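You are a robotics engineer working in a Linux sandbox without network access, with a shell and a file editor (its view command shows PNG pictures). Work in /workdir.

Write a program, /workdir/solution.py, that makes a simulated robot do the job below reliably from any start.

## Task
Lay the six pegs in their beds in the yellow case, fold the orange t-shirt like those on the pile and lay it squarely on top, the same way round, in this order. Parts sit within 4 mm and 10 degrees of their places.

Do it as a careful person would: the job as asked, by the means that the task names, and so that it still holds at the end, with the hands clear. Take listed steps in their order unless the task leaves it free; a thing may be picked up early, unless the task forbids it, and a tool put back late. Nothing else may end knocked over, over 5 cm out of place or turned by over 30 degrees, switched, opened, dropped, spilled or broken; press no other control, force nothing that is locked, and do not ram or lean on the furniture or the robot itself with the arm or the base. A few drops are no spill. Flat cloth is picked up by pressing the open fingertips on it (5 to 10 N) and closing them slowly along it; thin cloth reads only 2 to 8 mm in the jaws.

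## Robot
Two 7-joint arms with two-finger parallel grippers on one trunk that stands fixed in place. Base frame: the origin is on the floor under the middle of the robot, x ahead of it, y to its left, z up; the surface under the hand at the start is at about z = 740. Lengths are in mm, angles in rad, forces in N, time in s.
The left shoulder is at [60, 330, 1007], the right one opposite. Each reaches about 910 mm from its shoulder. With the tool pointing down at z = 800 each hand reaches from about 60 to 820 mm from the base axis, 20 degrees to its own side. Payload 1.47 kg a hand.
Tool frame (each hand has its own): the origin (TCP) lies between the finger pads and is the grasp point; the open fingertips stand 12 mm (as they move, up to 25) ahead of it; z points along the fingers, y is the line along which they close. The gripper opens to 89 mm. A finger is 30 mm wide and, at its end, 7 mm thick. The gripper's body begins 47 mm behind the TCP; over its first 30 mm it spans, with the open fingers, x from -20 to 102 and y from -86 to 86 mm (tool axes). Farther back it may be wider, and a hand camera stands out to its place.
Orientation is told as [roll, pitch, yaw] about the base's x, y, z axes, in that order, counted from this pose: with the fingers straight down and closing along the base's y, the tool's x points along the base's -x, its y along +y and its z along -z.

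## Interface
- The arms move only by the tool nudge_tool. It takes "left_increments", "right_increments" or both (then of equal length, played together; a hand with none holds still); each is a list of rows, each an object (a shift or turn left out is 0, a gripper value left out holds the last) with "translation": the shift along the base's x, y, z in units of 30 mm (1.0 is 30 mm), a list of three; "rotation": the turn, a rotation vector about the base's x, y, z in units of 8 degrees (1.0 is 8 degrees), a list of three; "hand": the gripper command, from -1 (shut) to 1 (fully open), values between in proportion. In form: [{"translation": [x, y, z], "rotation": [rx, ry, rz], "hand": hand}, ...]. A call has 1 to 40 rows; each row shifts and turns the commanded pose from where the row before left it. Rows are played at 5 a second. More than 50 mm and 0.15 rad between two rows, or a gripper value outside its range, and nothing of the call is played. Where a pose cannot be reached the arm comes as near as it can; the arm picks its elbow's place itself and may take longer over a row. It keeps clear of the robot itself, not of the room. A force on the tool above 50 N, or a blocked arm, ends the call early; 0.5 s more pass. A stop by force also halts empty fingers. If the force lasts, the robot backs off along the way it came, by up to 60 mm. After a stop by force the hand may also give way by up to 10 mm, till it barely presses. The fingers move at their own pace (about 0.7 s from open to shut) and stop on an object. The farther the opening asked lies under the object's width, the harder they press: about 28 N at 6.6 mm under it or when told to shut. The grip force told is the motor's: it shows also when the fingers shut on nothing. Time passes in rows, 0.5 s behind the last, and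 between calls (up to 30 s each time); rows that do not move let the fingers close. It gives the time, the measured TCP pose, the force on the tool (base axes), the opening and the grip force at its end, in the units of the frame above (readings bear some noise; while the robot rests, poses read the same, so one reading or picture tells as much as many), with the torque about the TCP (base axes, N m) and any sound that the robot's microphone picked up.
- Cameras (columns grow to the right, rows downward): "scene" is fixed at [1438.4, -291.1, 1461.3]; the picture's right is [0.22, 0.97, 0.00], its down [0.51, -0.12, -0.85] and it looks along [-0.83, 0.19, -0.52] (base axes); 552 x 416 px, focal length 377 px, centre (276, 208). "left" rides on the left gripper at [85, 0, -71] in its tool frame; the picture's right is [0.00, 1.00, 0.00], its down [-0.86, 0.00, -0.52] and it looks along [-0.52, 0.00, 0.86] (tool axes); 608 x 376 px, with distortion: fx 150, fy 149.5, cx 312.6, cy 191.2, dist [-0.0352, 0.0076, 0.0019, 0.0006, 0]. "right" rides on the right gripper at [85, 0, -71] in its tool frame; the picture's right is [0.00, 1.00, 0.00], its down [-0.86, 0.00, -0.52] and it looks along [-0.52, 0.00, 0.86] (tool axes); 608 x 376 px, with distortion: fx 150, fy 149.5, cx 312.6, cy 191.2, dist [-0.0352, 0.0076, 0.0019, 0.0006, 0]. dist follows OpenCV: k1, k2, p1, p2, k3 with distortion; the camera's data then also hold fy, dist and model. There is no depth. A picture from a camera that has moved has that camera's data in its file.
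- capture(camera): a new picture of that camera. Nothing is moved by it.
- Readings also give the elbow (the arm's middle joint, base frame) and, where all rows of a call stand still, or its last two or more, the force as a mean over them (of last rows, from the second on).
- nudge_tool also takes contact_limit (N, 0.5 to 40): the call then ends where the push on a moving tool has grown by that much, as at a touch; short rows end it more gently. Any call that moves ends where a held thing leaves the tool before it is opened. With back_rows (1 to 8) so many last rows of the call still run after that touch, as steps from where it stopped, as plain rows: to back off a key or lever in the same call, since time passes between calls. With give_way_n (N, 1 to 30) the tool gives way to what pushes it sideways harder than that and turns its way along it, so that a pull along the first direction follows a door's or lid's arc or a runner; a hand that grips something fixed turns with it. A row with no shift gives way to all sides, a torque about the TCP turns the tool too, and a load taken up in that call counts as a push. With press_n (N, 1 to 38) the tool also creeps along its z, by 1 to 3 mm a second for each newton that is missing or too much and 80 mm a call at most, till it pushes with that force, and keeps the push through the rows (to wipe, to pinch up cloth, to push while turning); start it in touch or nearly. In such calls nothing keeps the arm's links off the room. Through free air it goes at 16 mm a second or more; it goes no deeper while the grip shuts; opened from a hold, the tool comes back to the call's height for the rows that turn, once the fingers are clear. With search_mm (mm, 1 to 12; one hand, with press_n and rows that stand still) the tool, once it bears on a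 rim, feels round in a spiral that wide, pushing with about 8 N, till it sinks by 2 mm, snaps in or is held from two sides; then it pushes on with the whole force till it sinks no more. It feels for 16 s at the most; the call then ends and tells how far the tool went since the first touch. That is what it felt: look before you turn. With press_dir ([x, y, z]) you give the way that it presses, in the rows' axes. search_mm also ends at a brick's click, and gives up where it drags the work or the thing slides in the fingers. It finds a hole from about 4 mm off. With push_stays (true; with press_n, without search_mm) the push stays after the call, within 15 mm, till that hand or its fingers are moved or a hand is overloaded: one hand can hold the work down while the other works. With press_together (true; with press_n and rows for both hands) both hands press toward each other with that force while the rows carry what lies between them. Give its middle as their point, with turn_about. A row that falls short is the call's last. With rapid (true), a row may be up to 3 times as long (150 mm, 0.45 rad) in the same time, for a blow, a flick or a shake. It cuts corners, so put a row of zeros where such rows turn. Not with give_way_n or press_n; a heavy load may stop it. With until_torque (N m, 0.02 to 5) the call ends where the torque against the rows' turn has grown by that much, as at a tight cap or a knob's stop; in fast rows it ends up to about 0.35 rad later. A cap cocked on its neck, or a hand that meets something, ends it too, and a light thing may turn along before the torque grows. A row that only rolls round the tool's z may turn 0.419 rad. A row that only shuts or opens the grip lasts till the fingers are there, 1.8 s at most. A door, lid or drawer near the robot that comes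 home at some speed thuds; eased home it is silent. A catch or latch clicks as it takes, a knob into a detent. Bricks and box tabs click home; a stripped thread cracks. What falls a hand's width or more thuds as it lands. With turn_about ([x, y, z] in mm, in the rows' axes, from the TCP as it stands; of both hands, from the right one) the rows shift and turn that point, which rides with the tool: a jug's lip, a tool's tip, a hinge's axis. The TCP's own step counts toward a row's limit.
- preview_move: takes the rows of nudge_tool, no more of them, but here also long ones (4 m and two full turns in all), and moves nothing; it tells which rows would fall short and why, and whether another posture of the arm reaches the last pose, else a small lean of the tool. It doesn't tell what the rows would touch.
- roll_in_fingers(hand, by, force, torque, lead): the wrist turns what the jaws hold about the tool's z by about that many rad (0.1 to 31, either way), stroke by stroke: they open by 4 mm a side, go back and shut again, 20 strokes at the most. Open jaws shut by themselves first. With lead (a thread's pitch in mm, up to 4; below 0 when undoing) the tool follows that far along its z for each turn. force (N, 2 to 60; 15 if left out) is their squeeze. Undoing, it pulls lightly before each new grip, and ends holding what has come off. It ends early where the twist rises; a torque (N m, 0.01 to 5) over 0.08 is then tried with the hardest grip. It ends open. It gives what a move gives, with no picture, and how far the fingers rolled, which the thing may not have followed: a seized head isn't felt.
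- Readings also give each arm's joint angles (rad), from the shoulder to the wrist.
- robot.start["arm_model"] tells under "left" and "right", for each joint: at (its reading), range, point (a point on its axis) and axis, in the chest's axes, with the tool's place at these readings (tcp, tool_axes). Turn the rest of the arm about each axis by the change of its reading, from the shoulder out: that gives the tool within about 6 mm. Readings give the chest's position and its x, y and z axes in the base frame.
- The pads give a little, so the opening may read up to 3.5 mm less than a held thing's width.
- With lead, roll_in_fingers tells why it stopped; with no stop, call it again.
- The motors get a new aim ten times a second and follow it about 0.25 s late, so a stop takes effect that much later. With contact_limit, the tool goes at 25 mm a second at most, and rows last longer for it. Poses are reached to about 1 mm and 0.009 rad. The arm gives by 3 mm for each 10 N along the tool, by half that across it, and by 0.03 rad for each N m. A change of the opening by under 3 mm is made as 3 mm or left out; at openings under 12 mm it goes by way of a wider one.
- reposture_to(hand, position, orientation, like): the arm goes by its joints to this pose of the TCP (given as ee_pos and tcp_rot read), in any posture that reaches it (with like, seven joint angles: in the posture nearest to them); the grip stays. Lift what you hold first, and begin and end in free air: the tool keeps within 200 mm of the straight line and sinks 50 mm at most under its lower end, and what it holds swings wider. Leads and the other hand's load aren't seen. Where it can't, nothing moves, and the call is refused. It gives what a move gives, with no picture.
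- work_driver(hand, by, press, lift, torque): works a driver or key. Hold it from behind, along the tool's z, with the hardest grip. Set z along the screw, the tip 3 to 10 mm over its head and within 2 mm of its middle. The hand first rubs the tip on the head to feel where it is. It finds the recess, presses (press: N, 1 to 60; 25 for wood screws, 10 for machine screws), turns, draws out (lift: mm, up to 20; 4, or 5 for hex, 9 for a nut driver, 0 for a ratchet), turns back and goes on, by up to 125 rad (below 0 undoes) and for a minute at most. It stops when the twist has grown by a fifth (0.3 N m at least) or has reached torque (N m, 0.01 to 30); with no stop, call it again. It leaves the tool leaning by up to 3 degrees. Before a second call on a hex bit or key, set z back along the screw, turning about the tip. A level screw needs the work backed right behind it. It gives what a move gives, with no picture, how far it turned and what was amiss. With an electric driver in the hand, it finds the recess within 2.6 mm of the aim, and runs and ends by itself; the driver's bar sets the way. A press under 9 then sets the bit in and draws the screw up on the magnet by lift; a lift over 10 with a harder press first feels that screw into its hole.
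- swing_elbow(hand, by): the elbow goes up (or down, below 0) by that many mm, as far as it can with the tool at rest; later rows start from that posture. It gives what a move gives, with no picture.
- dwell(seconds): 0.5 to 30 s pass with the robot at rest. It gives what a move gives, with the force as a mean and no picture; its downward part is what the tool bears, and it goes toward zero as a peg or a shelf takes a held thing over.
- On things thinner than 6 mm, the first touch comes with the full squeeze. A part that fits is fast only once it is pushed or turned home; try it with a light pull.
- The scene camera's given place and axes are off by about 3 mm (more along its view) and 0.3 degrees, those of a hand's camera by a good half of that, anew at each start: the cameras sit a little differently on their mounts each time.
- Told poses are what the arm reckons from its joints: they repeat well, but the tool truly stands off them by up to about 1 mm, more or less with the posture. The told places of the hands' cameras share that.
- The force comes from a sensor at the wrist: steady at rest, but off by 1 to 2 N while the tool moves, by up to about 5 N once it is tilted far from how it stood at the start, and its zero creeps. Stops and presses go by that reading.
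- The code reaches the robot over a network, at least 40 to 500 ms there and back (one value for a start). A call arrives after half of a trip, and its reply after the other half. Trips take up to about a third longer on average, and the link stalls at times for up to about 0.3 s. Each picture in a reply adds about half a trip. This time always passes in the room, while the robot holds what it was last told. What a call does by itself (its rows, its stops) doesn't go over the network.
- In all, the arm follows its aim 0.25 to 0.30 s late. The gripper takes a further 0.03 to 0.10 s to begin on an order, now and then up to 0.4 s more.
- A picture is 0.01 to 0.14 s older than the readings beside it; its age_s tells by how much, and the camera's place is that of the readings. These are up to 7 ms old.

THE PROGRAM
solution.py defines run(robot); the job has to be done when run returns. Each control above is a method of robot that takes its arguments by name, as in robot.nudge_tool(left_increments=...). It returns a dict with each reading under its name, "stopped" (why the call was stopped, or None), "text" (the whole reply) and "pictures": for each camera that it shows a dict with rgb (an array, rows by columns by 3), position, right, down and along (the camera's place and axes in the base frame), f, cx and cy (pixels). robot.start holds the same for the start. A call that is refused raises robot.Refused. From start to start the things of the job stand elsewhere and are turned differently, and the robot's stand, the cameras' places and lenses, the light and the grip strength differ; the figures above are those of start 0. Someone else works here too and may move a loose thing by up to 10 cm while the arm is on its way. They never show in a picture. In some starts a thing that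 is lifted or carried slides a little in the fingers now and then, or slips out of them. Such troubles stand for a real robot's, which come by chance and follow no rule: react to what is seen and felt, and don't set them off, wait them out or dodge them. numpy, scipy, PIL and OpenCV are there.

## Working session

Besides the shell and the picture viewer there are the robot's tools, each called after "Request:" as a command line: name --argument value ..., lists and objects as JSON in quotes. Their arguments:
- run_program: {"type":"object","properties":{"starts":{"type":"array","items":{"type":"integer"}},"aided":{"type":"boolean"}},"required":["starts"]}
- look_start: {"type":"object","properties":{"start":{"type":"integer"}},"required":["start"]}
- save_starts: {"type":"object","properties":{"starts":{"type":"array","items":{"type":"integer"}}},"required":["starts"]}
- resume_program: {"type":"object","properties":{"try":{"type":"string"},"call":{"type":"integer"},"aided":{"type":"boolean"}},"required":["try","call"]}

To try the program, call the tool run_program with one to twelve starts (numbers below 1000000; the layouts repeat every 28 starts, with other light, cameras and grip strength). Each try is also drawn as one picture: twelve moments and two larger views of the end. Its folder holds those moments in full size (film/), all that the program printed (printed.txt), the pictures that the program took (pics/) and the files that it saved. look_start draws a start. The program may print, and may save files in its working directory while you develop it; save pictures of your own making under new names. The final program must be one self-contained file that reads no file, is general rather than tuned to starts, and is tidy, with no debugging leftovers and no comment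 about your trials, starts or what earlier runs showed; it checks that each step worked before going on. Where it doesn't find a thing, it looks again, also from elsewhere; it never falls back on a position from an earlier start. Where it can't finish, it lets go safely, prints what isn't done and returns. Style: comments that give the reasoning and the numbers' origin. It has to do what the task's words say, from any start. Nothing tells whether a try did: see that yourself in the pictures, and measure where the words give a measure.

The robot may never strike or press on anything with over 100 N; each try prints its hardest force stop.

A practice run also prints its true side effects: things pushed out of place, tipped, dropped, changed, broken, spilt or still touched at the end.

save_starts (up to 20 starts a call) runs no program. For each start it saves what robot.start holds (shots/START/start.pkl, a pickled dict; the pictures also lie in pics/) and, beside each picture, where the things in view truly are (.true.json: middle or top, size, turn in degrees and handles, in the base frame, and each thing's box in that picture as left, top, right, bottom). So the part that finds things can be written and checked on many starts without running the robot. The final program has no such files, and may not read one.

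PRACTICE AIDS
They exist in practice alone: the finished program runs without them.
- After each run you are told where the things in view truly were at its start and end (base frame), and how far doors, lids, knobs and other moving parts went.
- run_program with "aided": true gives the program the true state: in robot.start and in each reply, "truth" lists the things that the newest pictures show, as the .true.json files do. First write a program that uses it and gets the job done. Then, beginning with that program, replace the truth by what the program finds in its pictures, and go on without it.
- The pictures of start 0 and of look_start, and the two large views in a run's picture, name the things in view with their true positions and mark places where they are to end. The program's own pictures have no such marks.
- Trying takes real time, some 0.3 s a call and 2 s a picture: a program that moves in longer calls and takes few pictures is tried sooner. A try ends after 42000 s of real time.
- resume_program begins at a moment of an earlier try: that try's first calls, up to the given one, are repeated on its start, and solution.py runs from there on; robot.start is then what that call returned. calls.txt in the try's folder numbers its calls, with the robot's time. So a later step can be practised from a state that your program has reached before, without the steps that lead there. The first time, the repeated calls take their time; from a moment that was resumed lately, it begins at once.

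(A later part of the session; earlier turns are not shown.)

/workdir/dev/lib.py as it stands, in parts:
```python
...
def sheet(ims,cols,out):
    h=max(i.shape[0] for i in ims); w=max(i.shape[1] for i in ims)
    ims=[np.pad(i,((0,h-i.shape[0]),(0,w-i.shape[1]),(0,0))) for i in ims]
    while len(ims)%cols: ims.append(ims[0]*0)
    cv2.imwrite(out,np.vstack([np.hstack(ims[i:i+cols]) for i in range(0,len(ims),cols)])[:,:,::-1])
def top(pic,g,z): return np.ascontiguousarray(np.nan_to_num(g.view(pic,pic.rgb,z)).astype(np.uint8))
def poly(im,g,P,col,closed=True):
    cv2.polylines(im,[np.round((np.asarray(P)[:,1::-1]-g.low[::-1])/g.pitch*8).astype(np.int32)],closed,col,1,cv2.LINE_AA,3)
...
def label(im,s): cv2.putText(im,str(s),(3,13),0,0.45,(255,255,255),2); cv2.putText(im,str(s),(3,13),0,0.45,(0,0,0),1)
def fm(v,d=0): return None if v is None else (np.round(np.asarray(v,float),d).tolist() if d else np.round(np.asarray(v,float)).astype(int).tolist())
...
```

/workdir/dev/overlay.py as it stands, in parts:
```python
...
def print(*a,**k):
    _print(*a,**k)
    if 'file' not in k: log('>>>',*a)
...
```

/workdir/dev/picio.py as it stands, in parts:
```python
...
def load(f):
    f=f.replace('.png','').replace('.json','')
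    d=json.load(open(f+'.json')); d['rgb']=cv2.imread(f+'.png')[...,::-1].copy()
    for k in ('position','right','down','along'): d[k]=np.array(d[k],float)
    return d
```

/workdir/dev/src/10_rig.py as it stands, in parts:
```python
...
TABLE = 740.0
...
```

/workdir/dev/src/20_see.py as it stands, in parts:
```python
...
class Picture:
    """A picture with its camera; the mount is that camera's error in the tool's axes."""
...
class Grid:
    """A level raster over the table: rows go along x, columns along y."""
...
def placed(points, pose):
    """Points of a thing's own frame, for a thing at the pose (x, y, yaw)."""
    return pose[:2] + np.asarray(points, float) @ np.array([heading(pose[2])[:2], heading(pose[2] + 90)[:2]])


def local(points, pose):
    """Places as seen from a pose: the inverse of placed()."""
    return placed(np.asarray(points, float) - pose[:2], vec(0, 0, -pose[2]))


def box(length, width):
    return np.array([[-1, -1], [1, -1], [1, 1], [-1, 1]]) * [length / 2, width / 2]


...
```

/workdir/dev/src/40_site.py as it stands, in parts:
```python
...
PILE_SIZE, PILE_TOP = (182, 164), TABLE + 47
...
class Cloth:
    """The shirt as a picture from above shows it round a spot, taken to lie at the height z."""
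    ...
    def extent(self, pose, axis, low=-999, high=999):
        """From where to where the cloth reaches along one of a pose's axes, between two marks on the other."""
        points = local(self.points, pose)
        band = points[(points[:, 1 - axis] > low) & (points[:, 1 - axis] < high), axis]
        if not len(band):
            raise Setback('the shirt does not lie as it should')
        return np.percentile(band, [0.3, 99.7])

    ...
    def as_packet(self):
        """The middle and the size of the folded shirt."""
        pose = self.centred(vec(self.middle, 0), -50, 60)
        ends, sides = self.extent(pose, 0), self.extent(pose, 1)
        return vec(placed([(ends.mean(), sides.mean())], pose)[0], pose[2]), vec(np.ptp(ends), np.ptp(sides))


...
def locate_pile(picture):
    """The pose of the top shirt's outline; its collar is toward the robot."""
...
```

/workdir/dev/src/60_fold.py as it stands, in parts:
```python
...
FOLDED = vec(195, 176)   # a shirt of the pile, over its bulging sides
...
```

Request:
run_program --starts '[50,51,53,55,28,29,30,32,34,36,45,47]'

```text
start 50: the program ran to its end; ended at 1168 s after 553 calls; force stops 0; side effects: none; picture: runs/033_start50/film.png
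truly, at the start (base frame, mm): yellow peg case middle [533.0, 204.0, 747.0], turned 70.0 degrees; blue storm peg middle [688.0, 208.0, 752.0], turned 96.0 degrees; blue storm peg middle [688.0, 303.0, 752.0], turned 83.0 degrees; blue storm peg middle [732.0, 209.0, 752.0], turned -86.0 degrees; blue storm peg middle [732.0, 303.0, 752.0], turned -96.0 degrees; blue storm peg middle [776.0, 209.0, 752.0], turned 94.0 degrees; blue storm peg middle [776.0, 303.0, 752.0], turned 85.0 degrees; orange t-shirt middle [422.0, -458.0, 778.0], its own corners (two of the hem, then the upper outer ends) [[517.0, -420.0, 747.0], [425.0, -422.0, 745.0], [350.0, -389.0, 748.0], [462.0, -551.0, 745.0]], the middle of its top edge [331.0, -503.0, 755.0], 23% lying open; laundry soap bar middle [530.0, 740.0, 875.0], turned -160.0 degrees
truly, at the end (base frame, mm): yellow peg case middle [533.0, 204.0, 747.0], turned 70.0 degrees; blue storm peg middle [507.0, 261.0, 759.0], turned 70.0 degrees; blue storm peg middle [548.0, 245.0, 759.0], turned 70.0 degrees; blue storm peg middle [589.0, 229.0, 759.0], turned -111.0 degrees; blue storm peg middle [476.0, 179.0, 759.0], turned -110.0 degrees; blue storm peg middle [517.0, 162.0, 759.0], turned 70.0 degrees; blue storm peg middle [558.0, 147.0, 759.0], turned 70.0 degrees; orange t-shirt middle [700.0, -463.0, 799.0], its own corners (two of the hem, then the upper outer ends) [[636.0, -501.0, 802.0], [620.0, -449.0, 800.0], [655.0, -450.0, 796.0], [652.0, -459.0, 794.0]], the middle of its top edge [603.0, -456.0, 790.0], 29% lying open; small white clothes basket middle [416.0, -463.0, 785.0], turned 90.0 degrees; folded blue t-shirt middle [701.0, -465.0, 776.0], turned 94.0 degrees; folded green t-shirt middle [697.0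, -462.0, 756.0], turned 93.0 degrees; t-shirt pile board middle [696.0, -463.0, 743.0], turned 93.0 degrees; peg tray middle [733.0, 256.0, 746.0], turned 90.0 degrees
truly, parts that move: blue mailer right inner wall turns from 90 (shut) to 0 (open) degrees: 0 at the start, 0 to 0 on the way, 0 at the end; blue mailer right outer wall turns from 90 (shut) to 0 (open) degrees: 0 at the start, 0 to 0 on the way, 0 at the end
Trying again: the shirt is not folded to the size of the pile
Trying again: the lowest tip was not caught
Done.

start 51: the program ran to its end; ended at 1118 s after 547 calls; force stops 0; side effects: none; picture: runs/033_start51/film.png
truly, at the start (base frame, mm): yellow peg case middle [466.0, 144.0, 747.0], turned -46.0 degrees; blue storm peg middle [632.0, 127.0, 752.0], turned 96.0 degrees; blue storm peg middle [632.0, 221.0, 752.0], turned 83.0 degrees; blue storm peg middle [676.0, 126.0, 752.0], turned -86.0 degrees; blue storm peg middle [676.0, 221.0, 752.0], turned -96.0 degrees; blue storm peg middle [720.0, 126.0, 752.0], turned 94.0 degrees; blue storm peg middle [720.0, 220.0, 752.0], turned 85.0 degrees; orange t-shirt middle [381.0, -550.0, 778.0], its own corners (two of the hem, then the upper outer ends) [[478.0, -518.0, 747.0], [386.0, -514.0, 745.0], [313.0, -477.0, 748.0], [416.0, -645.0, 745.0]], the middle of its top edge [287.0, -590.0, 755.0], 23% lying open
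truly, at the end (base frame, mm): yellow peg case middle [466.0, 144.0, 747.0], turned -46.0 degrees; blue storm peg middle [437.0, 176.0, 759.0], turned 133.0 degrees; blue storm peg middle [470.0, 207.0, 759.0], turned 134.0 degrees; blue storm peg middle [405.0, 146.0, 759.0], turned -46.0 degrees; blue storm peg middle [496.0, 112.0, 759.0], turned -46.0 degrees; blue storm peg middle [529.0, 142.0, 759.0], turned 133.0 degrees; blue storm peg middle [466.0, 83.0, 759.0], turned 134.0 degrees; orange t-shirt middle [651.0, -579.0, 799.0], its own corners (two of the hem, then the upper outer ends) [[612.0, -613.0, 796.0], [588.0, -559.0, 790.0], [606.0, -581.0, 790.0], [590.0, -626.0, 788.0]], the middle of its top edge [541.0, -565.0, 789.0], 33% lying open; small white clothes basket middle [380.0, -557.0, 785.0], turned 90.0 degrees; folded blue t-shirt middle [638.0, -579.0, 776.0], turned 91.0 degrees; folded green t-shirt middle [633.0, -575.0, 756.0], turned 89.0 degrees; t-shirt pile board middle [633.0, -576.0, 743.0], turned 90.0 degrees; peg tray middle [677.0, 173.0, 746.0], turned 90.0 degrees
truly, parts that move: kitchen scale tare button slides from 0 (shut) to 2 (open) mm: -0 at the start, -0 to -0 on the way, -0 at the end; blue mailer front wall turns from 90 (shut) to 0 (open) degrees: 0 at the start, 0 to 0 on the way, 0 at the end; blue mailer right front ear turns from 90 (shut) to 0 (open) degrees: -0 at the start, -0 to -0 on the way, -0 at the end; blue mailer left front ear turns from 90 (shut) to 0 (open) degrees: -0 at the start, -0 to -0 on the way, -0 at the end
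Trying again: the peg is not in the fingers
Trying again: the peg is not in the fingers
Trying again: the shirt is not folded to the size of the pile
Trying again: the shirt has not come to lie as it should
Done.

start 53: the program ran to its end; ended at 754 s after 354 calls; force stops 0; side effects: none; picture: runs/033_start53/film.png
truly, at the start (base frame, mm): yellow peg case middle [523.0, 274.0, 747.0], turned -142.0 degrees; blue storm peg middle [691.0, 278.0, 752.0], turned 96.0 degrees; blue storm peg middle [691.0, 372.0, 752.0], turned 83.0 degrees; blue storm peg middle [735.0, 278.0, 752.0], turned -86.0 degrees; blue storm peg middle [735.0, 372.0, 752.0], turned -96.0 degrees; blue storm peg middle [779.0, 278.0, 752.0], turned 94.0 degrees; blue storm peg middle [779.0, 372.0, 752.0], turned 85.0 degrees; orange t-shirt middle [419.0, -396.0, 778.0], its own corners (two of the hem, then the upper outer ends) [[517.0, -369.0, 747.0], [426.0, -361.0, 745.0], [354.0, -321.0, 748.0], [449.0, -493.0, 745.0]], the middle of its top edge [323.0, -433.0, 755.0], 23% lying open; small white clothes basket middle [417.0, -407.0, 785.0], turned 87.0 degrees; peg tray middle [735.0, 325.0, 746.0], turned 90.0 degrees
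truly, at the end (base frame, mm): yellow peg case middle [522.0, 274.0, 747.0], turned -142.0 degrees; blue storm peg middle [530.0, 337.0, 759.0], turned 38.0 degrees; blue storm peg middle [558.0, 301.0, 759.0], turned 38.0 degrees; blue storm peg middle [460.0, 281.0, 759.0], turned -143.0 degrees; blue storm peg middle [584.0, 265.0, 759.0], turned -142.0 degrees; blue storm peg middle [487.0, 247.0, 759.0], turned 38.0 degrees; blue storm peg middle [515.0, 213.0, 759.0], turned 39.0 degrees; orange t-shirt middle [703.0, -442.0, 799.0], its own corners (two of the hem, then the upper outer ends) [[632.0, -478.0, 796.0], [625.0, -412.0, 800.0], [672.0, -400.0, 795.0], [656.0, -439.0, 793.0]], the middle of its top edge [606.0, -429.0, 788.0], 29% lying open; small white clothes basket middle [420.0, -397.0, 785.0], turned 90.0 degrees; folded blue t-shirt middle [699.0, -446.0, 776.0], turned 92.0 degrees; folded green t-shirt middle [695.0, -442.0, 756.0], turned 90.0 degrees; t-shirt pile board middle [694.0, -443.0, 743.0], turned 91.0 degrees; peg tray middle [730.0, 318.0, 746.0], turned 85.0 degrees
truly, parts that move: kitchen scale tare button slides from 0 (shut) to 2 (open) mm: -0 at the start, -0 to -0 on the way, -0 at the end; blue mailer front wall turns from 90 (shut) to 0 (open) degrees: 0 at the start, 0 to 0 on the way, 0 at the end; blue mailer right front ear turns from 90 (shut) to 0 (open) degrees: -0 at the start, -0 to -0 on the way, -0 at the end
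Trying again: the peg slipped out
Done.

start 55: the program ran to its end; ended at 1391 s after 571 calls; force stops 0; side effects: none; picture: runs/033_start55/film.png
truly, at the start (base frame, mm): yellow peg case middle [523.0, 308.0, 747.0], turned -85.0 degrees; blue storm peg middle [675.0, 310.0, 752.0], turned 104.0 degrees; blue storm peg middle [662.0, 404.0, 752.0], turned 91.0 degrees; blue storm peg middle [718.0, 316.0, 752.0], turned -78.0 degrees; blue storm peg middle [705.0, 409.0, 752.0], turned -88.0 degrees; blue storm peg middle [762.0, 322.0, 752.0], turned 102.0 degrees; blue storm peg middle [749.0, 415.0, 752.0], turned 93.0 degrees; orange t-shirt middle [417.0, -366.0, 778.0], its own corners (two of the hem, then the upper outer ends) [[514.0, -334.0, 747.0], [422.0, -330.0, 745.0], [349.0, -293.0, 748.0], [451.0, -461.0, 745.0]], the middle of its top edge [323.0, -406.0, 755.0], 23% lying open; laundry soap bar middle [530.0, 840.0, 875.0], turned -160.0 degrees; small white clothes basket middle [415.0, -376.0, 785.0], turned 90.0 degrees; folded blue t-shirt middle [693.0, -355.0, 776.0], turned 89.0 degrees; folded green t-shirt middle [689.0, -351.0, 756.0], turned 88.0 degrees; t-shirt pile board middle [688.0, -352.0, 743.0], turned 89.0 degrees
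truly, at the end (base frame, mm): yellow peg case middle [523.0, 308.0, 747.0], turned -85.0 degrees; blue storm peg middle [520.0, 350.0, 759.0], turned 95.0 degrees; blue storm peg middle [563.0, 355.0, 759.0], turned 95.0 degrees; blue storm peg middle [571.0, 267.0, 759.0], turned -85.0 degrees; blue storm peg middle [476.0, 348.0, 759.0], turned -85.0 degrees; blue storm peg middle [483.0, 260.0, 759.0], turned 94.0 degrees; blue storm peg middle [527.0, 264.0, 759.0], turned 95.0 degrees; orange t-shirt middle [694.0, -358.0, 799.0], its own corners (two of the hem, then the upper outer ends) [[612.0, -393.0, 797.0], [628.0, -316.0, 797.0], [648.0, -330.0, 792.0], [667.0, -383.0, 803.0]], the middle of its top edge [594.0, -361.0, 788.0], 30% lying open; small white clothes basket middle [415.0, -376.0, 785.0], turned 90.0 degrees; folded blue t-shirt middle [690.0, -357.0, 776.0], turned 89.0 degrees; folded green t-shirt middle [686.0, -353.0, 756.0], turned 88.0 degrees; t-shirt pile board middle [685.0, -355.0, 743.0], turned 88.0 degrees; peg tray middle [712.0, 363.0, 746.0], turned 98.0 degrees
Trying again: the peg slipped out
Trying again: the peg slipped out
Trying again: the shirt is not folded to the size of the pile
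Trying again: the shirt lies face up
Done.

start 28: the program ran to its end; ended at 1325 s after 556 calls; force stops 0; side effects: none; picture: runs/033_start28/film.png
truly, at the start (base frame, mm): yellow peg case middle [520.0, 137.0, 747.0], turned -125.0 degrees; blue storm peg middle [683.0, 114.0, 752.0], turned 89.0 degrees; blue storm peg middle [694.0, 208.0, 752.0], turned 76.0 degrees; blue storm peg middle [727.0, 109.0, 752.0], turned -93.0 degrees; blue storm peg middle [738.0, 203.0, 752.0], turned -103.0 degrees; blue storm peg middle [771.0, 104.0, 752.0], turned 87.0 degrees; blue storm peg middle [782.0, 198.0, 752.0], turned 78.0 degrees; orange t-shirt middle [427.0, -547.0, 778.0], its own corners (two of the hem, then the upper outer ends) [[522.0, -512.0, 747.0], [430.0, -512.0, 745.0], [356.0, -477.0, 748.0], [464.0, -641.0, 745.0]], the middle of its top edge [334.0, -591.0, 755.0], 23% lying open; laundry soap bar middle [530.0, 640.0, 875.0], turned -160.0 degrees; kitchen scale middle [760.0, 720.0, 869.0], turned 0.0 degrees; kitchen scale tare button middle [815.0, 634.0, 879.0], slid to -0.0 (shut 0.0, open 2.0)
truly, at the end (base frame, mm): yellow peg case middle [520.0, 137.0, 747.0], turned -125.0 degrees; blue storm peg middle [510.0, 198.0, 759.0], turned 54.0 degrees; blue storm peg middle [547.0, 172.0, 759.0], turned 55.0 degrees; blue storm peg middle [582.0, 148.0, 759.0], turned -125.0 degrees; blue storm peg middle [460.0, 126.0, 759.0], turned -124.0 degrees; blue storm peg middle [496.0, 101.0, 759.0], turned 55.0 degrees; blue storm peg middle [532.0, 76.0, 759.0], turned 55.0 degrees; orange t-shirt middle [713.0, -592.0, 798.0], its own corners (two of the hem, then the upper outer ends) [[627.0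, -642.0, 795.0], [644.0, -536.0, 796.0], [669.0, -564.0, 792.0], [677.0, -633.0, 803.0]], the middle of its top edge [622.0, -569.0, 789.0], 29% lying open; small white clothes basket middle [422.0, -553.0, 785.0], turned 90.0 degrees; folded blue t-shirt middle [693.0, -596.0, 776.0], turned 87.0 degrees; folded green t-shirt middle [689.0, -591.0, 756.0], turned 86.0 degrees; t-shirt pile board middle [688.0, -593.0, 743.0], turned 87.0 degrees; peg tray middle [733.0, 156.0, 746.0], turned 83.0 degrees
truly, parts that move: kitchen scale tare button slides from 0 (shut) to 2 (open) mm: -0 at the start, -0 to -0 on the way, -0 at the end; blue mailer right front ear turns from 90 (shut) to 0 (open) degrees: -0 at the start, -0 to -0 on the way, -0 at the end; blue mailer front wall turns from 90 (shut) to 0 (open) degrees: 0 at the start, 0 to 0 on the way, 0 at the end; blue mailer left front ear turns from 90 (shut) to 0 (open) degrees: -0 at the start, -0 to -0 on the way, -0 at the end
Trying again: the shirt does not lie along the pile's edges
Trying again: the shirt lies face up
Trying again: the shirt has not come to lie as it should
Done.

start 29: the program ran to its end; ended at 700 s after 344 calls; force stops 0; side effects: none; picture: runs/033_start29/film.png
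truly, at the start (base frame, mm): yellow peg case middle [515.0, 281.0, 747.0], turned -174.0 degrees; blue storm peg middle [682.0, 315.0, 752.0], turned 86.0 degrees; blue storm peg middle [699.0, 408.0, 752.0], turned 73.0 degrees; blue storm peg middle [725.0, 307.0, 752.0], turned -96.0 degrees; blue storm peg middle [742.0, 400.0, 752.0], turned -106.0 degrees; blue storm peg middle [768.0, 299.0, 752.0], turned 84.0 degrees; blue storm peg middle [785.0, 392.0, 752.0], turned 75.0 degrees; orange t-shirt middle [431.0, -350.0, 778.0], its own corners (two of the hem, then the upper outer ends) [[528.0, -318.0, 747.0], [436.0, -314.0, 745.0], [363.0, -277.0, 748.0], [466.0, -445.0, 745.0]], the middle of its top edge [337.0, -390.0, 755.0], 23% lying open; laundry soap bar middle [530.0, 840.0, 875.0], turned -160.0 degrees; small white clothes basket middle [430.0, -360.0, 785.0], turned 90.0 degrees
truly, at the end (base frame, mm): yellow peg case middle [515.0, 280.0, 747.0], turned -174.0 degrees; blue storm peg middle [554.0, 328.0, 759.0], turned -174.0 degrees; blue storm peg middle [468.0, 319.0, 759.0], turned -174.0 degrees; blue storm peg middle [557.0, 283.0, 761.0], turned 6.0 degrees; blue storm peg middle [470.0, 276.0, 759.0], turned 6.0 degrees; blue storm peg middle [562.0, 240.0, 759.0], turned -174.0 degrees; blue storm peg middle [474.0, 232.0, 759.0], turned -174.0 degrees; orange t-shirt middle [703.0, -375.0, 799.0], its own corners (two of the hem, then the upper outer ends) [[633.0, -430.0, 795.0], [638.0, -357.0, 799.0], [677.0, -357.0, 801.0], [681.0, -417.0, 802.0]], the middle of its top edge [605.0, -376.0, 788.0], 30% lying open; small white clothes basket middle [429.0, -353.0, 785.0], turned 90.0 degrees; folded blue t-shirt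 middle [701.0, -379.0, 776.0], turned 95.0 degrees; folded green t-shirt middle [697.0, -377.0, 756.0], turned 93.0 degrees; t-shirt pile board middle [696.0, -376.0, 743.0], turned 94.0 degrees; peg tray middle [734.0, 354.0, 746.0], turned 80.0 degrees
Done.

start 30: the program ran to its end; ended at 636 s after 306 calls; force stops 0; side effects: none; picture: runs/033_start30/film.png
truly, at the start (base frame, mm): yellow peg case middle [512.0, 258.0, 747.0], turned -103.0 degrees; blue storm peg middle [692.0, 268.0, 752.0], turned 92.0 degrees; blue storm peg middle [699.0, 362.0, 752.0], turned 79.0 degrees; blue storm peg middle [735.0, 265.0, 752.0], turned -90.0 degrees; blue storm peg middle [742.0, 359.0, 752.0], turned -100.0 degrees; blue storm peg middle [779.0, 262.0, 752.0], turned 90.0 degrees; blue storm peg middle [786.0, 356.0, 752.0], turned 81.0 degrees; orange t-shirt middle [430.0, -408.0, 778.0], its own corners (two of the hem, then the upper outer ends) [[527.0, -378.0, 747.0], [435.0, -373.0, 745.0], [363.0, -334.0, 748.0], [462.0, -504.0, 745.0]], the middle of its top edge [334.0, -446.0, 755.0], 23% lying open; peg tray middle [739.0, 312.0, 746.0], turned 86.0 degrees
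truly, at the end (base frame, mm): yellow peg case middle [512.0, 258.0, 747.0], turned -103.0 degrees; blue storm peg middle [479.0, 310.0, 759.0], turned 77.0 degrees; blue storm peg middle [522.0, 300.0, 759.0], turned 78.0 degrees; blue storm peg middle [565.0, 291.0, 759.0], turned -103.0 degrees; blue storm peg middle [460.0, 225.0, 759.0], turned -103.0 degrees; blue storm peg middle [502.0, 214.0, 759.0], turned 78.0 degrees; blue storm peg middle [546.0, 206.0, 759.0], turned 78.0 degrees; orange t-shirt middle [714.0, -407.0, 799.0], its own corners (two of the hem, then the upper outer ends) [[645.0, -463.0, 803.0], [628.0, -372.0, 798.0], [676.0, -392.0, 791.0], [705.0, -481.0, 796.0]], the middle of its top edge [620.0, -401.0, 795.0], 31% lying open; small white clothes basket middle [429.0, -414.0, 785.0], turned 90.0 degrees; folded blue t-shirt middle [703.0, -411.0, 776.0], turned 94.0 degrees; folded green t-shirt middle [699.0, -408.0, 756.0], turned 92.0 degrees; t-shirt pile board middle [698.0, -408.0, 743.0], turned 93.0 degrees; peg tray middle [739.0, 312.0, 746.0], turned 86.0 degrees
Done.

start 32: the program ran to its end; ended at 606 s after 298 calls; force stops 0; side effects: none; picture: runs/033_start32/film.png
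truly, at the start (base frame, mm): yellow peg case middle [468.0, 246.0, 747.0], turned -112.0 degrees; blue storm peg middle [631.0, 227.0, 752.0], turned 96.0 degrees; blue storm peg middle [630.0, 322.0, 752.0], turned 83.0 degrees; blue storm peg middle [675.0, 228.0, 752.0], turned -86.0 degrees; blue storm peg middle [674.0, 322.0, 752.0], turned -96.0 degrees; blue storm peg middle [719.0, 228.0, 752.0], turned 94.0 degrees; blue storm peg middle [718.0, 322.0, 752.0], turned 85.0 degrees; orange t-shirt middle [373.0, -443.0, 778.0], its own corners (two of the hem, then the upper outer ends) [[472.0, -419.0, 747.0], [380.0, -408.0, 745.0], [310.0, -366.0, 748.0], [400.0, -541.0, 745.0]], the middle of its top edge [276.0, -476.0, 755.0], 23% lying open; laundry soap bar middle [480.0, 740.0, 875.0], turned -160.0 degrees
truly, at the end (base frame, mm): yellow peg case middle [468.0, 246.0, 747.0], turned -112.0 degrees; blue storm peg middle [486.0, 287.0, 759.0], turned 68.0 degrees; blue storm peg middle [444.0, 304.0, 759.0], turned 68.0 degrees; blue storm peg middle [411.0, 222.0, 759.0], turned -112.0 degrees; blue storm peg middle [526.0, 270.0, 759.0], turned -112.0 degrees; blue storm peg middle [492.0, 189.0, 759.0], turned 67.0 degrees; blue storm peg middle [452.0, 206.0, 759.0], turned 68.0 degrees; orange t-shirt middle [649.0, -488.0, 800.0], its own corners (two of the hem, then the upper outer ends) [[570.0, -530.0, 798.0], [577.0, -466.0, 797.0], [641.0, -475.0, 802.0], [615.0, -502.0, 803.0]], the middle of its top edge [552.0, -474.0, 788.0], 29% lying open; small white clothes basket middle [377.0, -451.0, 785.0], turned 90.0 degrees; folded green t-shirt middle [646.0, -482.0, 756.0], turned 86.0 degrees; t-shirt pile board middle [645.0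, -484.0, 743.0], turned 87.0 degrees; peg tray middle [675.0, 275.0, 746.0], turned 90.0 degrees
Done.

start 34: the program ran to its end; ended at 593 s after 304 calls; force stops 0; side effects: none; picture: runs/033_start34/film.png
truly, at the start (base frame, mm): yellow peg case middle [507.0, 258.0, 747.0], turned 43.0 degrees; blue storm peg middle [682.0, 278.0, 752.0], turned 91.0 degrees; blue storm peg middle [690.0, 371.0, 752.0], turned 78.0 degrees; blue storm peg middle [726.0, 274.0, 752.0], turned -91.0 degrees; blue storm peg middle [734.0, 368.0, 752.0], turned -101.0 degrees; blue storm peg middle [770.0, 270.0, 752.0], turned 89.0 degrees; blue storm peg middle [778.0, 364.0, 752.0], turned 80.0 degrees; orange t-shirt middle [432.0, -399.0, 778.0], its own corners (two of the hem, then the upper outer ends) [[528.0, -368.0, 747.0], [436.0, -364.0, 745.0], [363.0, -327.0, 748.0], [466.0, -495.0, 745.0]], the middle of its top edge [337.0, -440.0, 755.0], 23% lying open; peg tray middle [730.0, 321.0, 746.0], turned 85.0 degrees; small white clothes basket middle [430.0, -410.0, 785.0], turned 90.0 degrees; laundry soap bar middle [530.0, 790.0, 875.0], turned -160.0 degrees
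truly, at the end (base frame, mm): yellow peg case middle [507.0, 258.0, 747.0], turned 43.0 degrees; blue storm peg middle [509.0, 319.0, 759.0], turned 44.0 degrees; blue storm peg middle [539.0, 288.0, 759.0], turned 43.0 degrees; blue storm peg middle [445.0, 261.0, 759.0], turned -138.0 degrees; blue storm peg middle [570.0, 256.0, 759.0], turned -138.0 degrees; blue storm peg middle [475.0, 228.0, 759.0], turned 43.0 degrees; blue storm peg middle [504.0, 196.0, 759.0], turned 43.0 degrees; orange t-shirt middle [707.0, -415.0, 800.0], its own corners (two of the hem, then the upper outer ends) [[652.0, -475.0, 794.0], [642.0, -386.0, 796.0], [674.0, -401.0, 792.0], [671.0, -440.0, 793.0]], the middle of its top edge [604.0, -412.0, 788.0], 31% lying open; small white clothes basket middle [429.0, -406.0, 785.0], turned 90.0 degrees; folded blue t-shirt middle [693.0, -416.0, 776.0], turned 89.0 degrees; folded green t-shirt middle [689.0, -412.0, 756.0], turned 88.0 degrees; t-shirt pile board middle [688.0, -414.0, 743.0], turned 89.0 degrees; peg tray middle [731.0, 321.0, 746.0], turned 85.0 degrees
truly, parts that move: kitchen scale tare button slides from 0 (shut) to 2 (open) mm: -0 at the start, -0 to -0 on the way, -0 at the end; blue mailer front wall turns from 90 (shut) to 0 (open) degrees: 0 at the start, 0 to 0 on the way, 0 at the end; blue mailer right front ear turns from 90 (shut) to 0 (open) degrees: -0 at the start, -0 to -0 on the way, -0 at the end; blue mailer left front ear turns from 90 (shut) to 0 (open) degrees: -0 at the start, -0 to -0 on the way, -0 at the end
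Done.

start 36: the program ran to its end; ended at 1858 s after 755 calls; force stops 0; side effects: none; picture: runs/033_start36/film.png
truly, at the start (base frame, mm): yellow peg case middle [588.0, 186.0, 747.0], turned 94.0 degrees; blue storm peg middle [720.0, 229.0, 752.0], turned 89.0 degrees; blue storm peg middle [732.0, 323.0, 752.0], turned 76.0 degrees; blue storm peg middle [764.0, 223.0, 752.0], turned -93.0 degrees; blue storm peg middle [776.0, 317.0, 752.0], turned -103.0 degrees; blue storm peg middle [808.0, 218.0, 752.0], turned 87.0 degrees; blue storm peg middle [820.0, 311.0, 752.0], turned 78.0 degrees; orange t-shirt middle [471.0, -420.0, 778.0], its own corners (two of the hem, then the upper outer ends) [[568.0, -391.0, 747.0], [476.0, -385.0, 745.0], [404.0, -346.0, 748.0], [502.0, -516.0, 745.0]], the middle of its top edge [375.0, -458.0, 755.0], 23% lying open; laundry soap bar middle [580.0, 740.0, 875.0], turned -160.0 degrees; small white clothes basket middle [469.0, -431.0, 785.0], turned 88.0 degrees
truly, at the end (base frame, mm): yellow peg case middle [588.0, 186.0, 747.0], turned 94.0 degrees; blue storm peg middle [630.0, 233.0, 759.0], turned 94.0 degrees; blue storm peg middle [586.0, 229.0, 759.0], turned 94.0 degrees; blue storm peg middle [542.0, 227.0, 759.0], turned -86.0 degrees; blue storm peg middle [635.0, 146.0, 759.0], turned -86.0 degrees; blue storm peg middle [592.0, 142.0, 759.0], turned 94.0 degrees; blue storm peg middle [547.0, 138.0, 761.0], turned 94.0 degrees; orange t-shirt middle [750.0, -489.0, 798.0], its own corners (two of the hem, then the upper outer ends) [[666.0, -534.0, 798.0], [663.0, -448.0, 797.0], [712.0, -474.0, 792.0], [698.0, -538.0, 795.0]], the middle of its top edge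 [663.0, -463.0, 798.0], 29% lying open; small white clothes basket middle [472.0, -423.0, 785.0], turned 90.0 degrees; folded blue t-shirt middle [739.0, -492.0, 776.0], turned 89.0 degrees; folded green t-shirt middle [735.0, -488.0, 756.0], turned 87.0 degrees; t-shirt pile board middle [734.0, -490.0, 743.0], turned 88.0 degrees; peg tray middle [770.0, 270.0, 746.0], turned 83.0 degrees
Trying again: the peg is not in the fingers
Trying again: the shirt is not folded to the size of the pile
Trying again: the shirt lies face up
Trying again: the collar does not show in the middle
Giving up: the collar does not show in the middle
Not done: folding the shirt neatly onto the pile

start 45: the program ran to its end; ended at 1111 s after 536 calls; force stops 0; side effects: none; picture: runs/033_start45/film.png
truly, at the start (base frame, mm): yellow peg case middle [531.0, 293.0, 747.0], turned -19.0 degrees; blue storm peg middle [722.0, 209.0, 752.0], turned 97.0 degrees; blue storm peg middle [721.0, 303.0, 752.0], turned 84.0 degrees; blue storm peg middle [766.0, 209.0, 752.0], turned -85.0 degrees; blue storm peg middle [765.0, 303.0, 752.0], turned -95.0 degrees; blue storm peg middle [810.0, 209.0, 752.0], turned 95.0 degrees; blue storm peg middle [809.0, 304.0, 752.0], turned 86.0 degrees; orange t-shirt middle [481.0, -450.0, 778.0], its own corners (two of the hem, then the upper outer ends) [[578.0, -418.0, 747.0], [486.0, -414.0, 745.0], [413.0, -377.0, 748.0], [516.0, -545.0, 745.0]], the middle of its top edge [387.0, -490.0, 755.0], 23% lying open; laundry soap bar middle [580.0, 740.0, 875.0], turned -160.0 degrees
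truly, at the end (base frame, mm): yellow peg case middle [531.0, 293.0, 747.0], turned -19.0 degrees; blue storm peg middle [587.0, 319.0, 759.0], turned 161.0 degrees; blue storm peg middle [504.0, 349.0, 759.0], turned 162.0 degrees; blue storm peg middle [489.0, 307.0, 759.0], turned -19.0 degrees; blue storm peg middle [573.0, 278.0, 759.0], turned -18.0 degrees; blue storm peg middle [559.0, 239.0, 759.0], turned 161.0 degrees; blue storm peg middle [475.0, 268.0, 759.0], turned 161.0 degrees; orange t-shirt middle [758.0, -451.0, 799.0], its own corners (two of the hem, then the upper outer ends) [[686.0, -480.0, 798.0], [681.0, -423.0, 798.0], [712.0, -442.0, 797.0], [715.0, -465.0, 797.0]], the middle of its top edge [664.0, -448.0, 788.0], 28% lying open; small white clothes basket middle [480.0, -460.0, 785.0], turned 90.0 degrees; folded blue t-shirt middle [745.0, -448.0, 776.0], turned 88.0 degrees; folded green t-shirt middle [741.0, -444.0, 756.0], turned 87.0 degrees; t-shirt pile board middle [740.0, -445.0, 743.0], turned 87.0 degrees; peg tray middle [766.0, 256.0, 746.0], turned 91.0 degrees
truly, parts that move: blue mailer right front ear turns from 90 (shut) to 0 (open) degrees: -0 at the start, -0 to -0 on the way, -0 at the end; blue mailer front wall turns from 90 (shut) to 0 (open) degrees: 0 at the start, 0 to 0 on the way, 0 at the end; blue mailer left front ear turns from 90 (shut) to 0 (open) degrees: -0 at the start, -0 to -0 on the way, -0 at the end
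Trying again: the fingers came down on something beside the peg
Trying again: the shirt is not folded to the size of the pile
Trying again: the shirt has not come to lie as it should
Done.

start 47: the program ran to its end; ended at 617 s after 304 calls; force stops 0; side effects: none; picture: runs/033_start47/film.png
truly, at the start (base frame, mm): yellow peg case middle [521.0, 264.0, 747.0], turned -79.0 degrees; blue storm peg middle [684.0, 248.0, 752.0], turned 86.0 degrees; blue storm peg middle [699.0, 341.0, 752.0], turned 73.0 degrees; blue storm peg middle [727.0, 241.0, 752.0], turned -96.0 degrees; blue storm peg middle [743.0, 334.0, 752.0], turned -106.0 degrees; blue storm peg middle [771.0, 233.0, 752.0], turned 84.0 degrees; blue storm peg middle [786.0, 326.0, 752.0], turned 75.0 degrees; orange t-shirt middle [421.0, -386.0, 778.0], its own corners (two of the hem, then the upper outer ends) [[519.0, -361.0, 747.0], [428.0, -351.0, 745.0], [358.0, -309.0, 748.0], [448.0, -483.0, 745.0]], the middle of its top edge [324.0, -419.0, 755.0], 23% lying open; laundry soap bar middle [530.0, 790.0, 875.0], turned -160.0 degrees; small white clothes basket middle [418.0, -396.0, 785.0], turned 86.0 degrees
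truly, at the end (base frame, mm): yellow peg case middle [521.0, 264.0, 747.0], turned -79.0 degrees; blue storm peg middle [557.0, 315.0, 759.0], turned 101.0 degrees; blue storm peg middle [513.0, 306.0, 759.0], turned 101.0 degrees; blue storm peg middle [471.0, 298.0, 759.0], turned -78.0 degrees; blue storm peg middle [574.0, 230.0, 759.0], turned -78.0 degrees; blue storm peg middle [530.0, 220.0, 759.0], turned 101.0 degrees; blue storm peg middle [487.0, 212.0, 759.0], turned 101.0 degrees; orange t-shirt middle [708.0, -416.0, 799.0], its own corners (two of the hem, then the upper outer ends) [[635.0, -467.0, 795.0], [647.0, -383.0, 803.0], [678.0, -397.0, 791.0], [684.0, -458.0, 797.0]], the middle of its top edge [608.0, -409.0, 788.0], 31% lying open; small white clothes basket middle [425.0, -391.0, 785.0], turned 90.0 degrees; folded blue t-shirt middle [701.0, -423.0, 776.0], turned 94.0 degrees; folded green t-shirt middle [697.0, -420.0, 756.0], turned 93.0 degrees; t-shirt pile board middle [696.0, -420.0, 743.0], turned 94.0 degrees; peg tray middle [735.0, 287.0, 746.0], turned 80.0 degrees
Done.
```

```bash
cd /workdir; ls runs/033_start50 runs/033_start50/film; ls runs/033_start50/pics | wc -l; ls runs/033_start50/pics | tail -8; sed -n '1,4p' runs/033_start50/calls.txt | cut -c1-300; cat runs/033_start50/pics/$(ls runs/033_start50/pics | grep json | tail -1) | head -c 600; cat dev/picio.py dev/stacks.py
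```

```text
runs/033_start50:
calls.txt
film
film.png
pics
printed.txt
solution.py

runs/033_start50/film:
00_0s.png
01_43s.png
02_91s.png
03_128s.png
04_183s.png
05_286s.png
06_400s.png
07_619s.png
08_726s.png
09_853s.png
10_1051s.png
11_1168s.png
216
598_right.json
598_right.png
605_right.json
605_right.png
608_left.json
608_left.png
610_left.json
610_left.png
1 7.5 s nudge_tool
2 9.7 s nudge_tool
3 9.8 s capture
4 16.9 s nudge_tool
{"position": [521.2, 175.9, 966.3], "right": [-0.9385, 0.3451, -0.0074], "down": [0.2922, 0.8056, 0.5154], "along": [0.1839, 0.4815, -0.8569], "f": 150.0, "cx": 312.6, "cy": 191.2, "fy": 149.5, "dist": [-0.0352, 0.0076, 0.0019, 0.0006, 0], "model": "radial", "age_s": 0.097}import json,cv2,numpy as np
def load(f):
    f=f.replace('.png','').replace('.json','')
    d=json.load(open(f+'.json')); d['rgb']=cv2.imread(f+'.png')[...,::-1].copy()
    for k in ('position','right','down','along'): d[k]=np.array(d[k],float)
    return d
"""stacks.py RUN OUT starts... : every RESULT: packet on the table, top view, side view"""
exec(open('/workdir/dev/lib.py').read())
import re
run,out=sys.argv[1:3]; ims=[]
for s in sys.argv[3:]:
    log=open(f'runs/{run}_start{s}/log.txt').read().split('\n')
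    caps=[(i,int(l[1:].split()[0]),l.split()[2]) for i,l in enumerate(log) if re.match(r'#\d+ cap',l)]
    C=lambda n:cap(f'runs/{run}_start{s}/cap_{n:03d}.pkl')
    for k in [i for i,l in enumerate(log) if 'RESULT' in l]:
        kp=[i for i,l in enumerate(log[:k]) if l.startswith('   package')][-1]
        c=vec(eval(log[kp].split('package')[1].split(']')[0]+']'))[:2]
        p,t,w=C([n for i,n,_ in caps if i<kp][-1]); g=Grid(c-125,c+125,1.2); im=np.ascontiguousarray(top(p,g,754)[::-1,::-1]); label(im,s+' '+log[kp].split(']')[-1]); ims.append(im)
        p,t,w=C([n for i,n,_ in caps if i<k][-1])
        blue=eval('{'+log[k].split('} {')[1]); c=vec(blue['centre'][:2])
        g=Grid(c-125,c+125,1.2); im=top(p,g,800); poly(im,g,placed(box(199,180),vec(c,blue['yaw']-90)),(0,255,0))
        ims.append(np.ascontiguousarray(im[::-1,::-1]))
        p,t,w=C([n for i,n,_ in caps if i>k][0])
        a,z=np.meshgrid(np.arange(-125,125,1.2),np.arange(910,660,-1.2)); P=np.dstack([c[0]+a,np.full(a.shape,c[1]-70),z])
        ims.append(np.ascontiguousarray(np.nan_to_num(p.sample(p.rgb,P)).astype(np.uint8)))
sheet(ims,9,out)
```

```bash
cd /workdir; ls -l --time-style=+%H:%M runs/033_start*/film.png | awk '{print $6,$7}' | sort | tr '\n' ' '; cat > dev/ustacks.py <<'EOF'
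"""ustacks.py RUN OUT starts...: unaided tries: packet on the table, then the stack with the pile's measured outline"""
exec(open('/workdir/dev/lib.py').read()); exec(open('/workdir/dev/picio.py').read())
run,out=sys.argv[1:3]; ims=[]
def lays(s):
    fs=sorted(glob.glob(f'runs/{run}_start{s}/pics/*_left.json'),key=lambda f:int(f.split('/')[-1].split('_')[0]))
    D=[(f,np.array(json.load(open(f))['position'])) for f in fs]
    for i,(f,p) in enumerate(D):
        if abs(p[2]-TABLE-330)<14 and p[0]>520 and p[1]<10 and i+2<len(D) and abs(D[i+1][1][2]-TABLE-420)<14 and abs(D[i+2][1][2]-TABLE-360)<14:
            yield [Picture(load(D[i+k][0]),89) for k in range(3)],D[i+1][1],f.split('/')[-1]
if __name__=='__main__':
  for s in sys.argv[3:]:
    for k,((a,b,c),pb,f) in enumerate(lays(s)):
        pile=locate_pile(a); pk=Cloth(b,pb,TABLE+14); pose,size=pk.as_packet(); cl=Cloth(c,pile,PILE_TOP+14); p2,s2=cl.as_packet()
        motif=local(cl.print,p2)
        print(s,k,f[:3],'packet',fm(size),'stack',fm(s2),'off',fm(local([p2[:2]],pile)[0]),fm(p2[2]-pile[2]),'edges',fm(cl.extent(pile,0)),fm(cl.extent(pile,1)),'motif',fm(motif[:,1].mean()),fm(np.percentile(motif[:,0],1)+s2[0]/2))
        g=Grid(pose[:2]-128,pose[:2]+128,1.35); im=np.ascontiguousarray(top(b,g,754)[::-1,::-1]); label(im,f'{s}.{k}'); ims.append(im)
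        g=Grid(pile[:2]-128,pile[:2]+128,1.35); im=top(c,g,PILE_TOP+14); poly(im,g,placed(box(*FOLDED),pile),(0,255,0)); ims.append(np.ascontiguousarray(im[::-1,::-1]))
  sheet(ims,8,out)
EOF
python3 dev/ustacks.py 033 tmp/a.png 50 51 53 55 28 29 30 32 34 36 45 47
```

```text
00:00 runs/033_start28/film.png 00:00 runs/033_start29/film.png 00:00 runs/033_start30/film.png 00:00 runs/033_start32/film.png 00:00 runs/033_start34/film.png 00:00 runs/033_start36/film.png 00:00 runs/033_start45/film.png 00:00 runs/033_start47/film.png 00:00 runs/033_start50/film.png 00:00 runs/033_start51/film.png 00:00 runs/033_start53/film.png 00:00 runs/033_start55/film.png 50 0 299 packet [196, 187] stack [188, 196] off [5, 5] -6 edges [-88, 103] [-91, 109] motif 14 110
50 1 562 packet [188, 166] stack [191, 178] off [-6, 2] 0 edges [-101, 90] [-87, 91] motif 6 109
51 0 330 packet [223, 196] stack [208, 204] off [8, -3] 3 edges [-93, 109] [-109, 97] motif 4 122
51 1 562 packet [210, 182] stack [205, 193] off [-1, 0] 1 edges [-103, 101] [-97, 96] motif 6 110
53 0 353 packet [185, 176] stack [190, 184] off [-2, 0] -2 edges [-95, 95] [-90, 95] motif 6 105
55 0 332 packet [174, 200] stack [193, 200] off [0, 3] 0 edges [-96, 96] [-97, 103] motif -3 120
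55 1 589 packet [197, 174] stack [196, 191] off [-4, -4] 3 edges [-104, 93] [-101, 90] motif -4 110
28 0 299 packet [185, 176] stack [183, 190] off [8, 7] -8 edges [-87, 107] [-84, 108] motif 4 116
28 1 572 packet [192, 175] stack [190, 186] off [11, 3] -8 edges [-83, 111] [-88, 105] motif 9 111
29 0 341 packet [194, 170] stack [192, 175] off [-5, 1] -2 edges [-101, 90] [-86, 91] motif 7 105
30 0 302 packet [193, 180] stack [189, 192] off [5, 2] -5 edges [-89, 97] [-90, 102] motif 2 116
32 0 297 packet [193, 175] stack [192, 185] off [-6, -3] 2 edges [-102, 88] [-98, 88] motif 2 108
34 0 299 packet [199, 176] stack [197, 188] off [2, -1] 4 edges [-96, 102] [-98, 88] motif 4 107/workdir/dev/ustacks.py:15: RuntimeWarning: Mean of empty slice.
  print(s,k,f[:3],'packet',fm(size),'stack',fm(s2),'off',fm(local([p2[:2]],pile)[0]),fm(p2[2]-pile[2]),'edges',fm(cl.extent(pile,0)),fm(cl.extent(pile,1)),'motif',fm(motif[:,1].mean()),fm(np.percentile(motif[:,0],1)+s2[0]/2))
numpy/_core/_methods.py:144: RuntimeWarning: invalid value encountered in scalar divide
  ret = ret.dtype.type(ret / rcount)
<string>:20: RuntimeWarning: invalid value encountered in cast
Traceback (most recent call last):
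  File "/workdir/dev/ustacks.py", line 15, in <module>
    print(s,k,f[:3],'packet',fm(size),'stack',fm(s2),'off',fm(local([p2[:2]],pile)[0]),fm(p2[2]-pile[2]),'edges',fm(cl.extent(pile,0)),fm(cl.extent(pile,1)),'motif',fm(motif[:,1].mean()),fm(np.percentile(motif[:,0],1)+s2[0]/2))
                                                                                                                                                                                              ~~~~~~~~~~~~~^^^^^^^^^^^^^^
IndexError: index -1 is out of bounds for axis 0 with size 0
```

View /workdir/tmp/a.png

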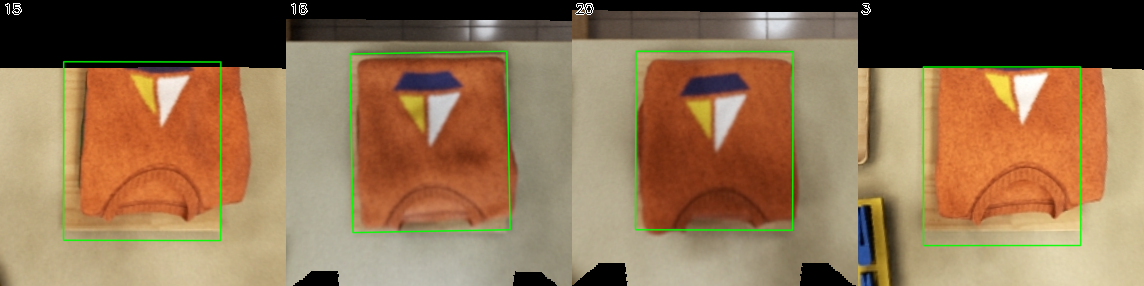

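```bash
cd /workdir; sed -i "s/motif=local(cl.print,p2)/motif=local(cl.print,p2) if len(cl.print) else np.zeros((1,2))/" dev/ustacks.py; python3 dev/ustacks.py 033 tmp/a.png 50 51 53 55 28 29 30 32 34 36 45 47 | tail -7
```

```text
34 0 299 packet [199, 176] stack [197, 188] off [2, -1] 4 edges [-96, 102] [-98, 88] motif 4 107
36 0 319 packet [192, 181] stack [185, 200] off [11, 4] -5 edges [-82, 105] [-91, 108] motif 0 92
36 1 581 packet [187, 177] stack [192, 194] off [6, -5] 5 edges [-87, 98] [-106, 88] motif 0 96
36 2 774 packet [188, 172] stack [184, 190] off [7, 2] -4 edges [-87, 101] [-90, 101] motif 0 92
45 0 323 packet [187, 181] stack [195, 196] off [10, 7] -4 edges [-91, 112] [-86, 107] motif 0 98
45 1 551 packet [191, 170] stack [186, 181] off [8, -5] 1 edges [-86, 101] [-97, 84] motif 2 107
47 0 299 packet [196, 178] stack [195, 192] off [0, 3] -2 edges [-97, 99] [-91, 101] motif 1 109
```

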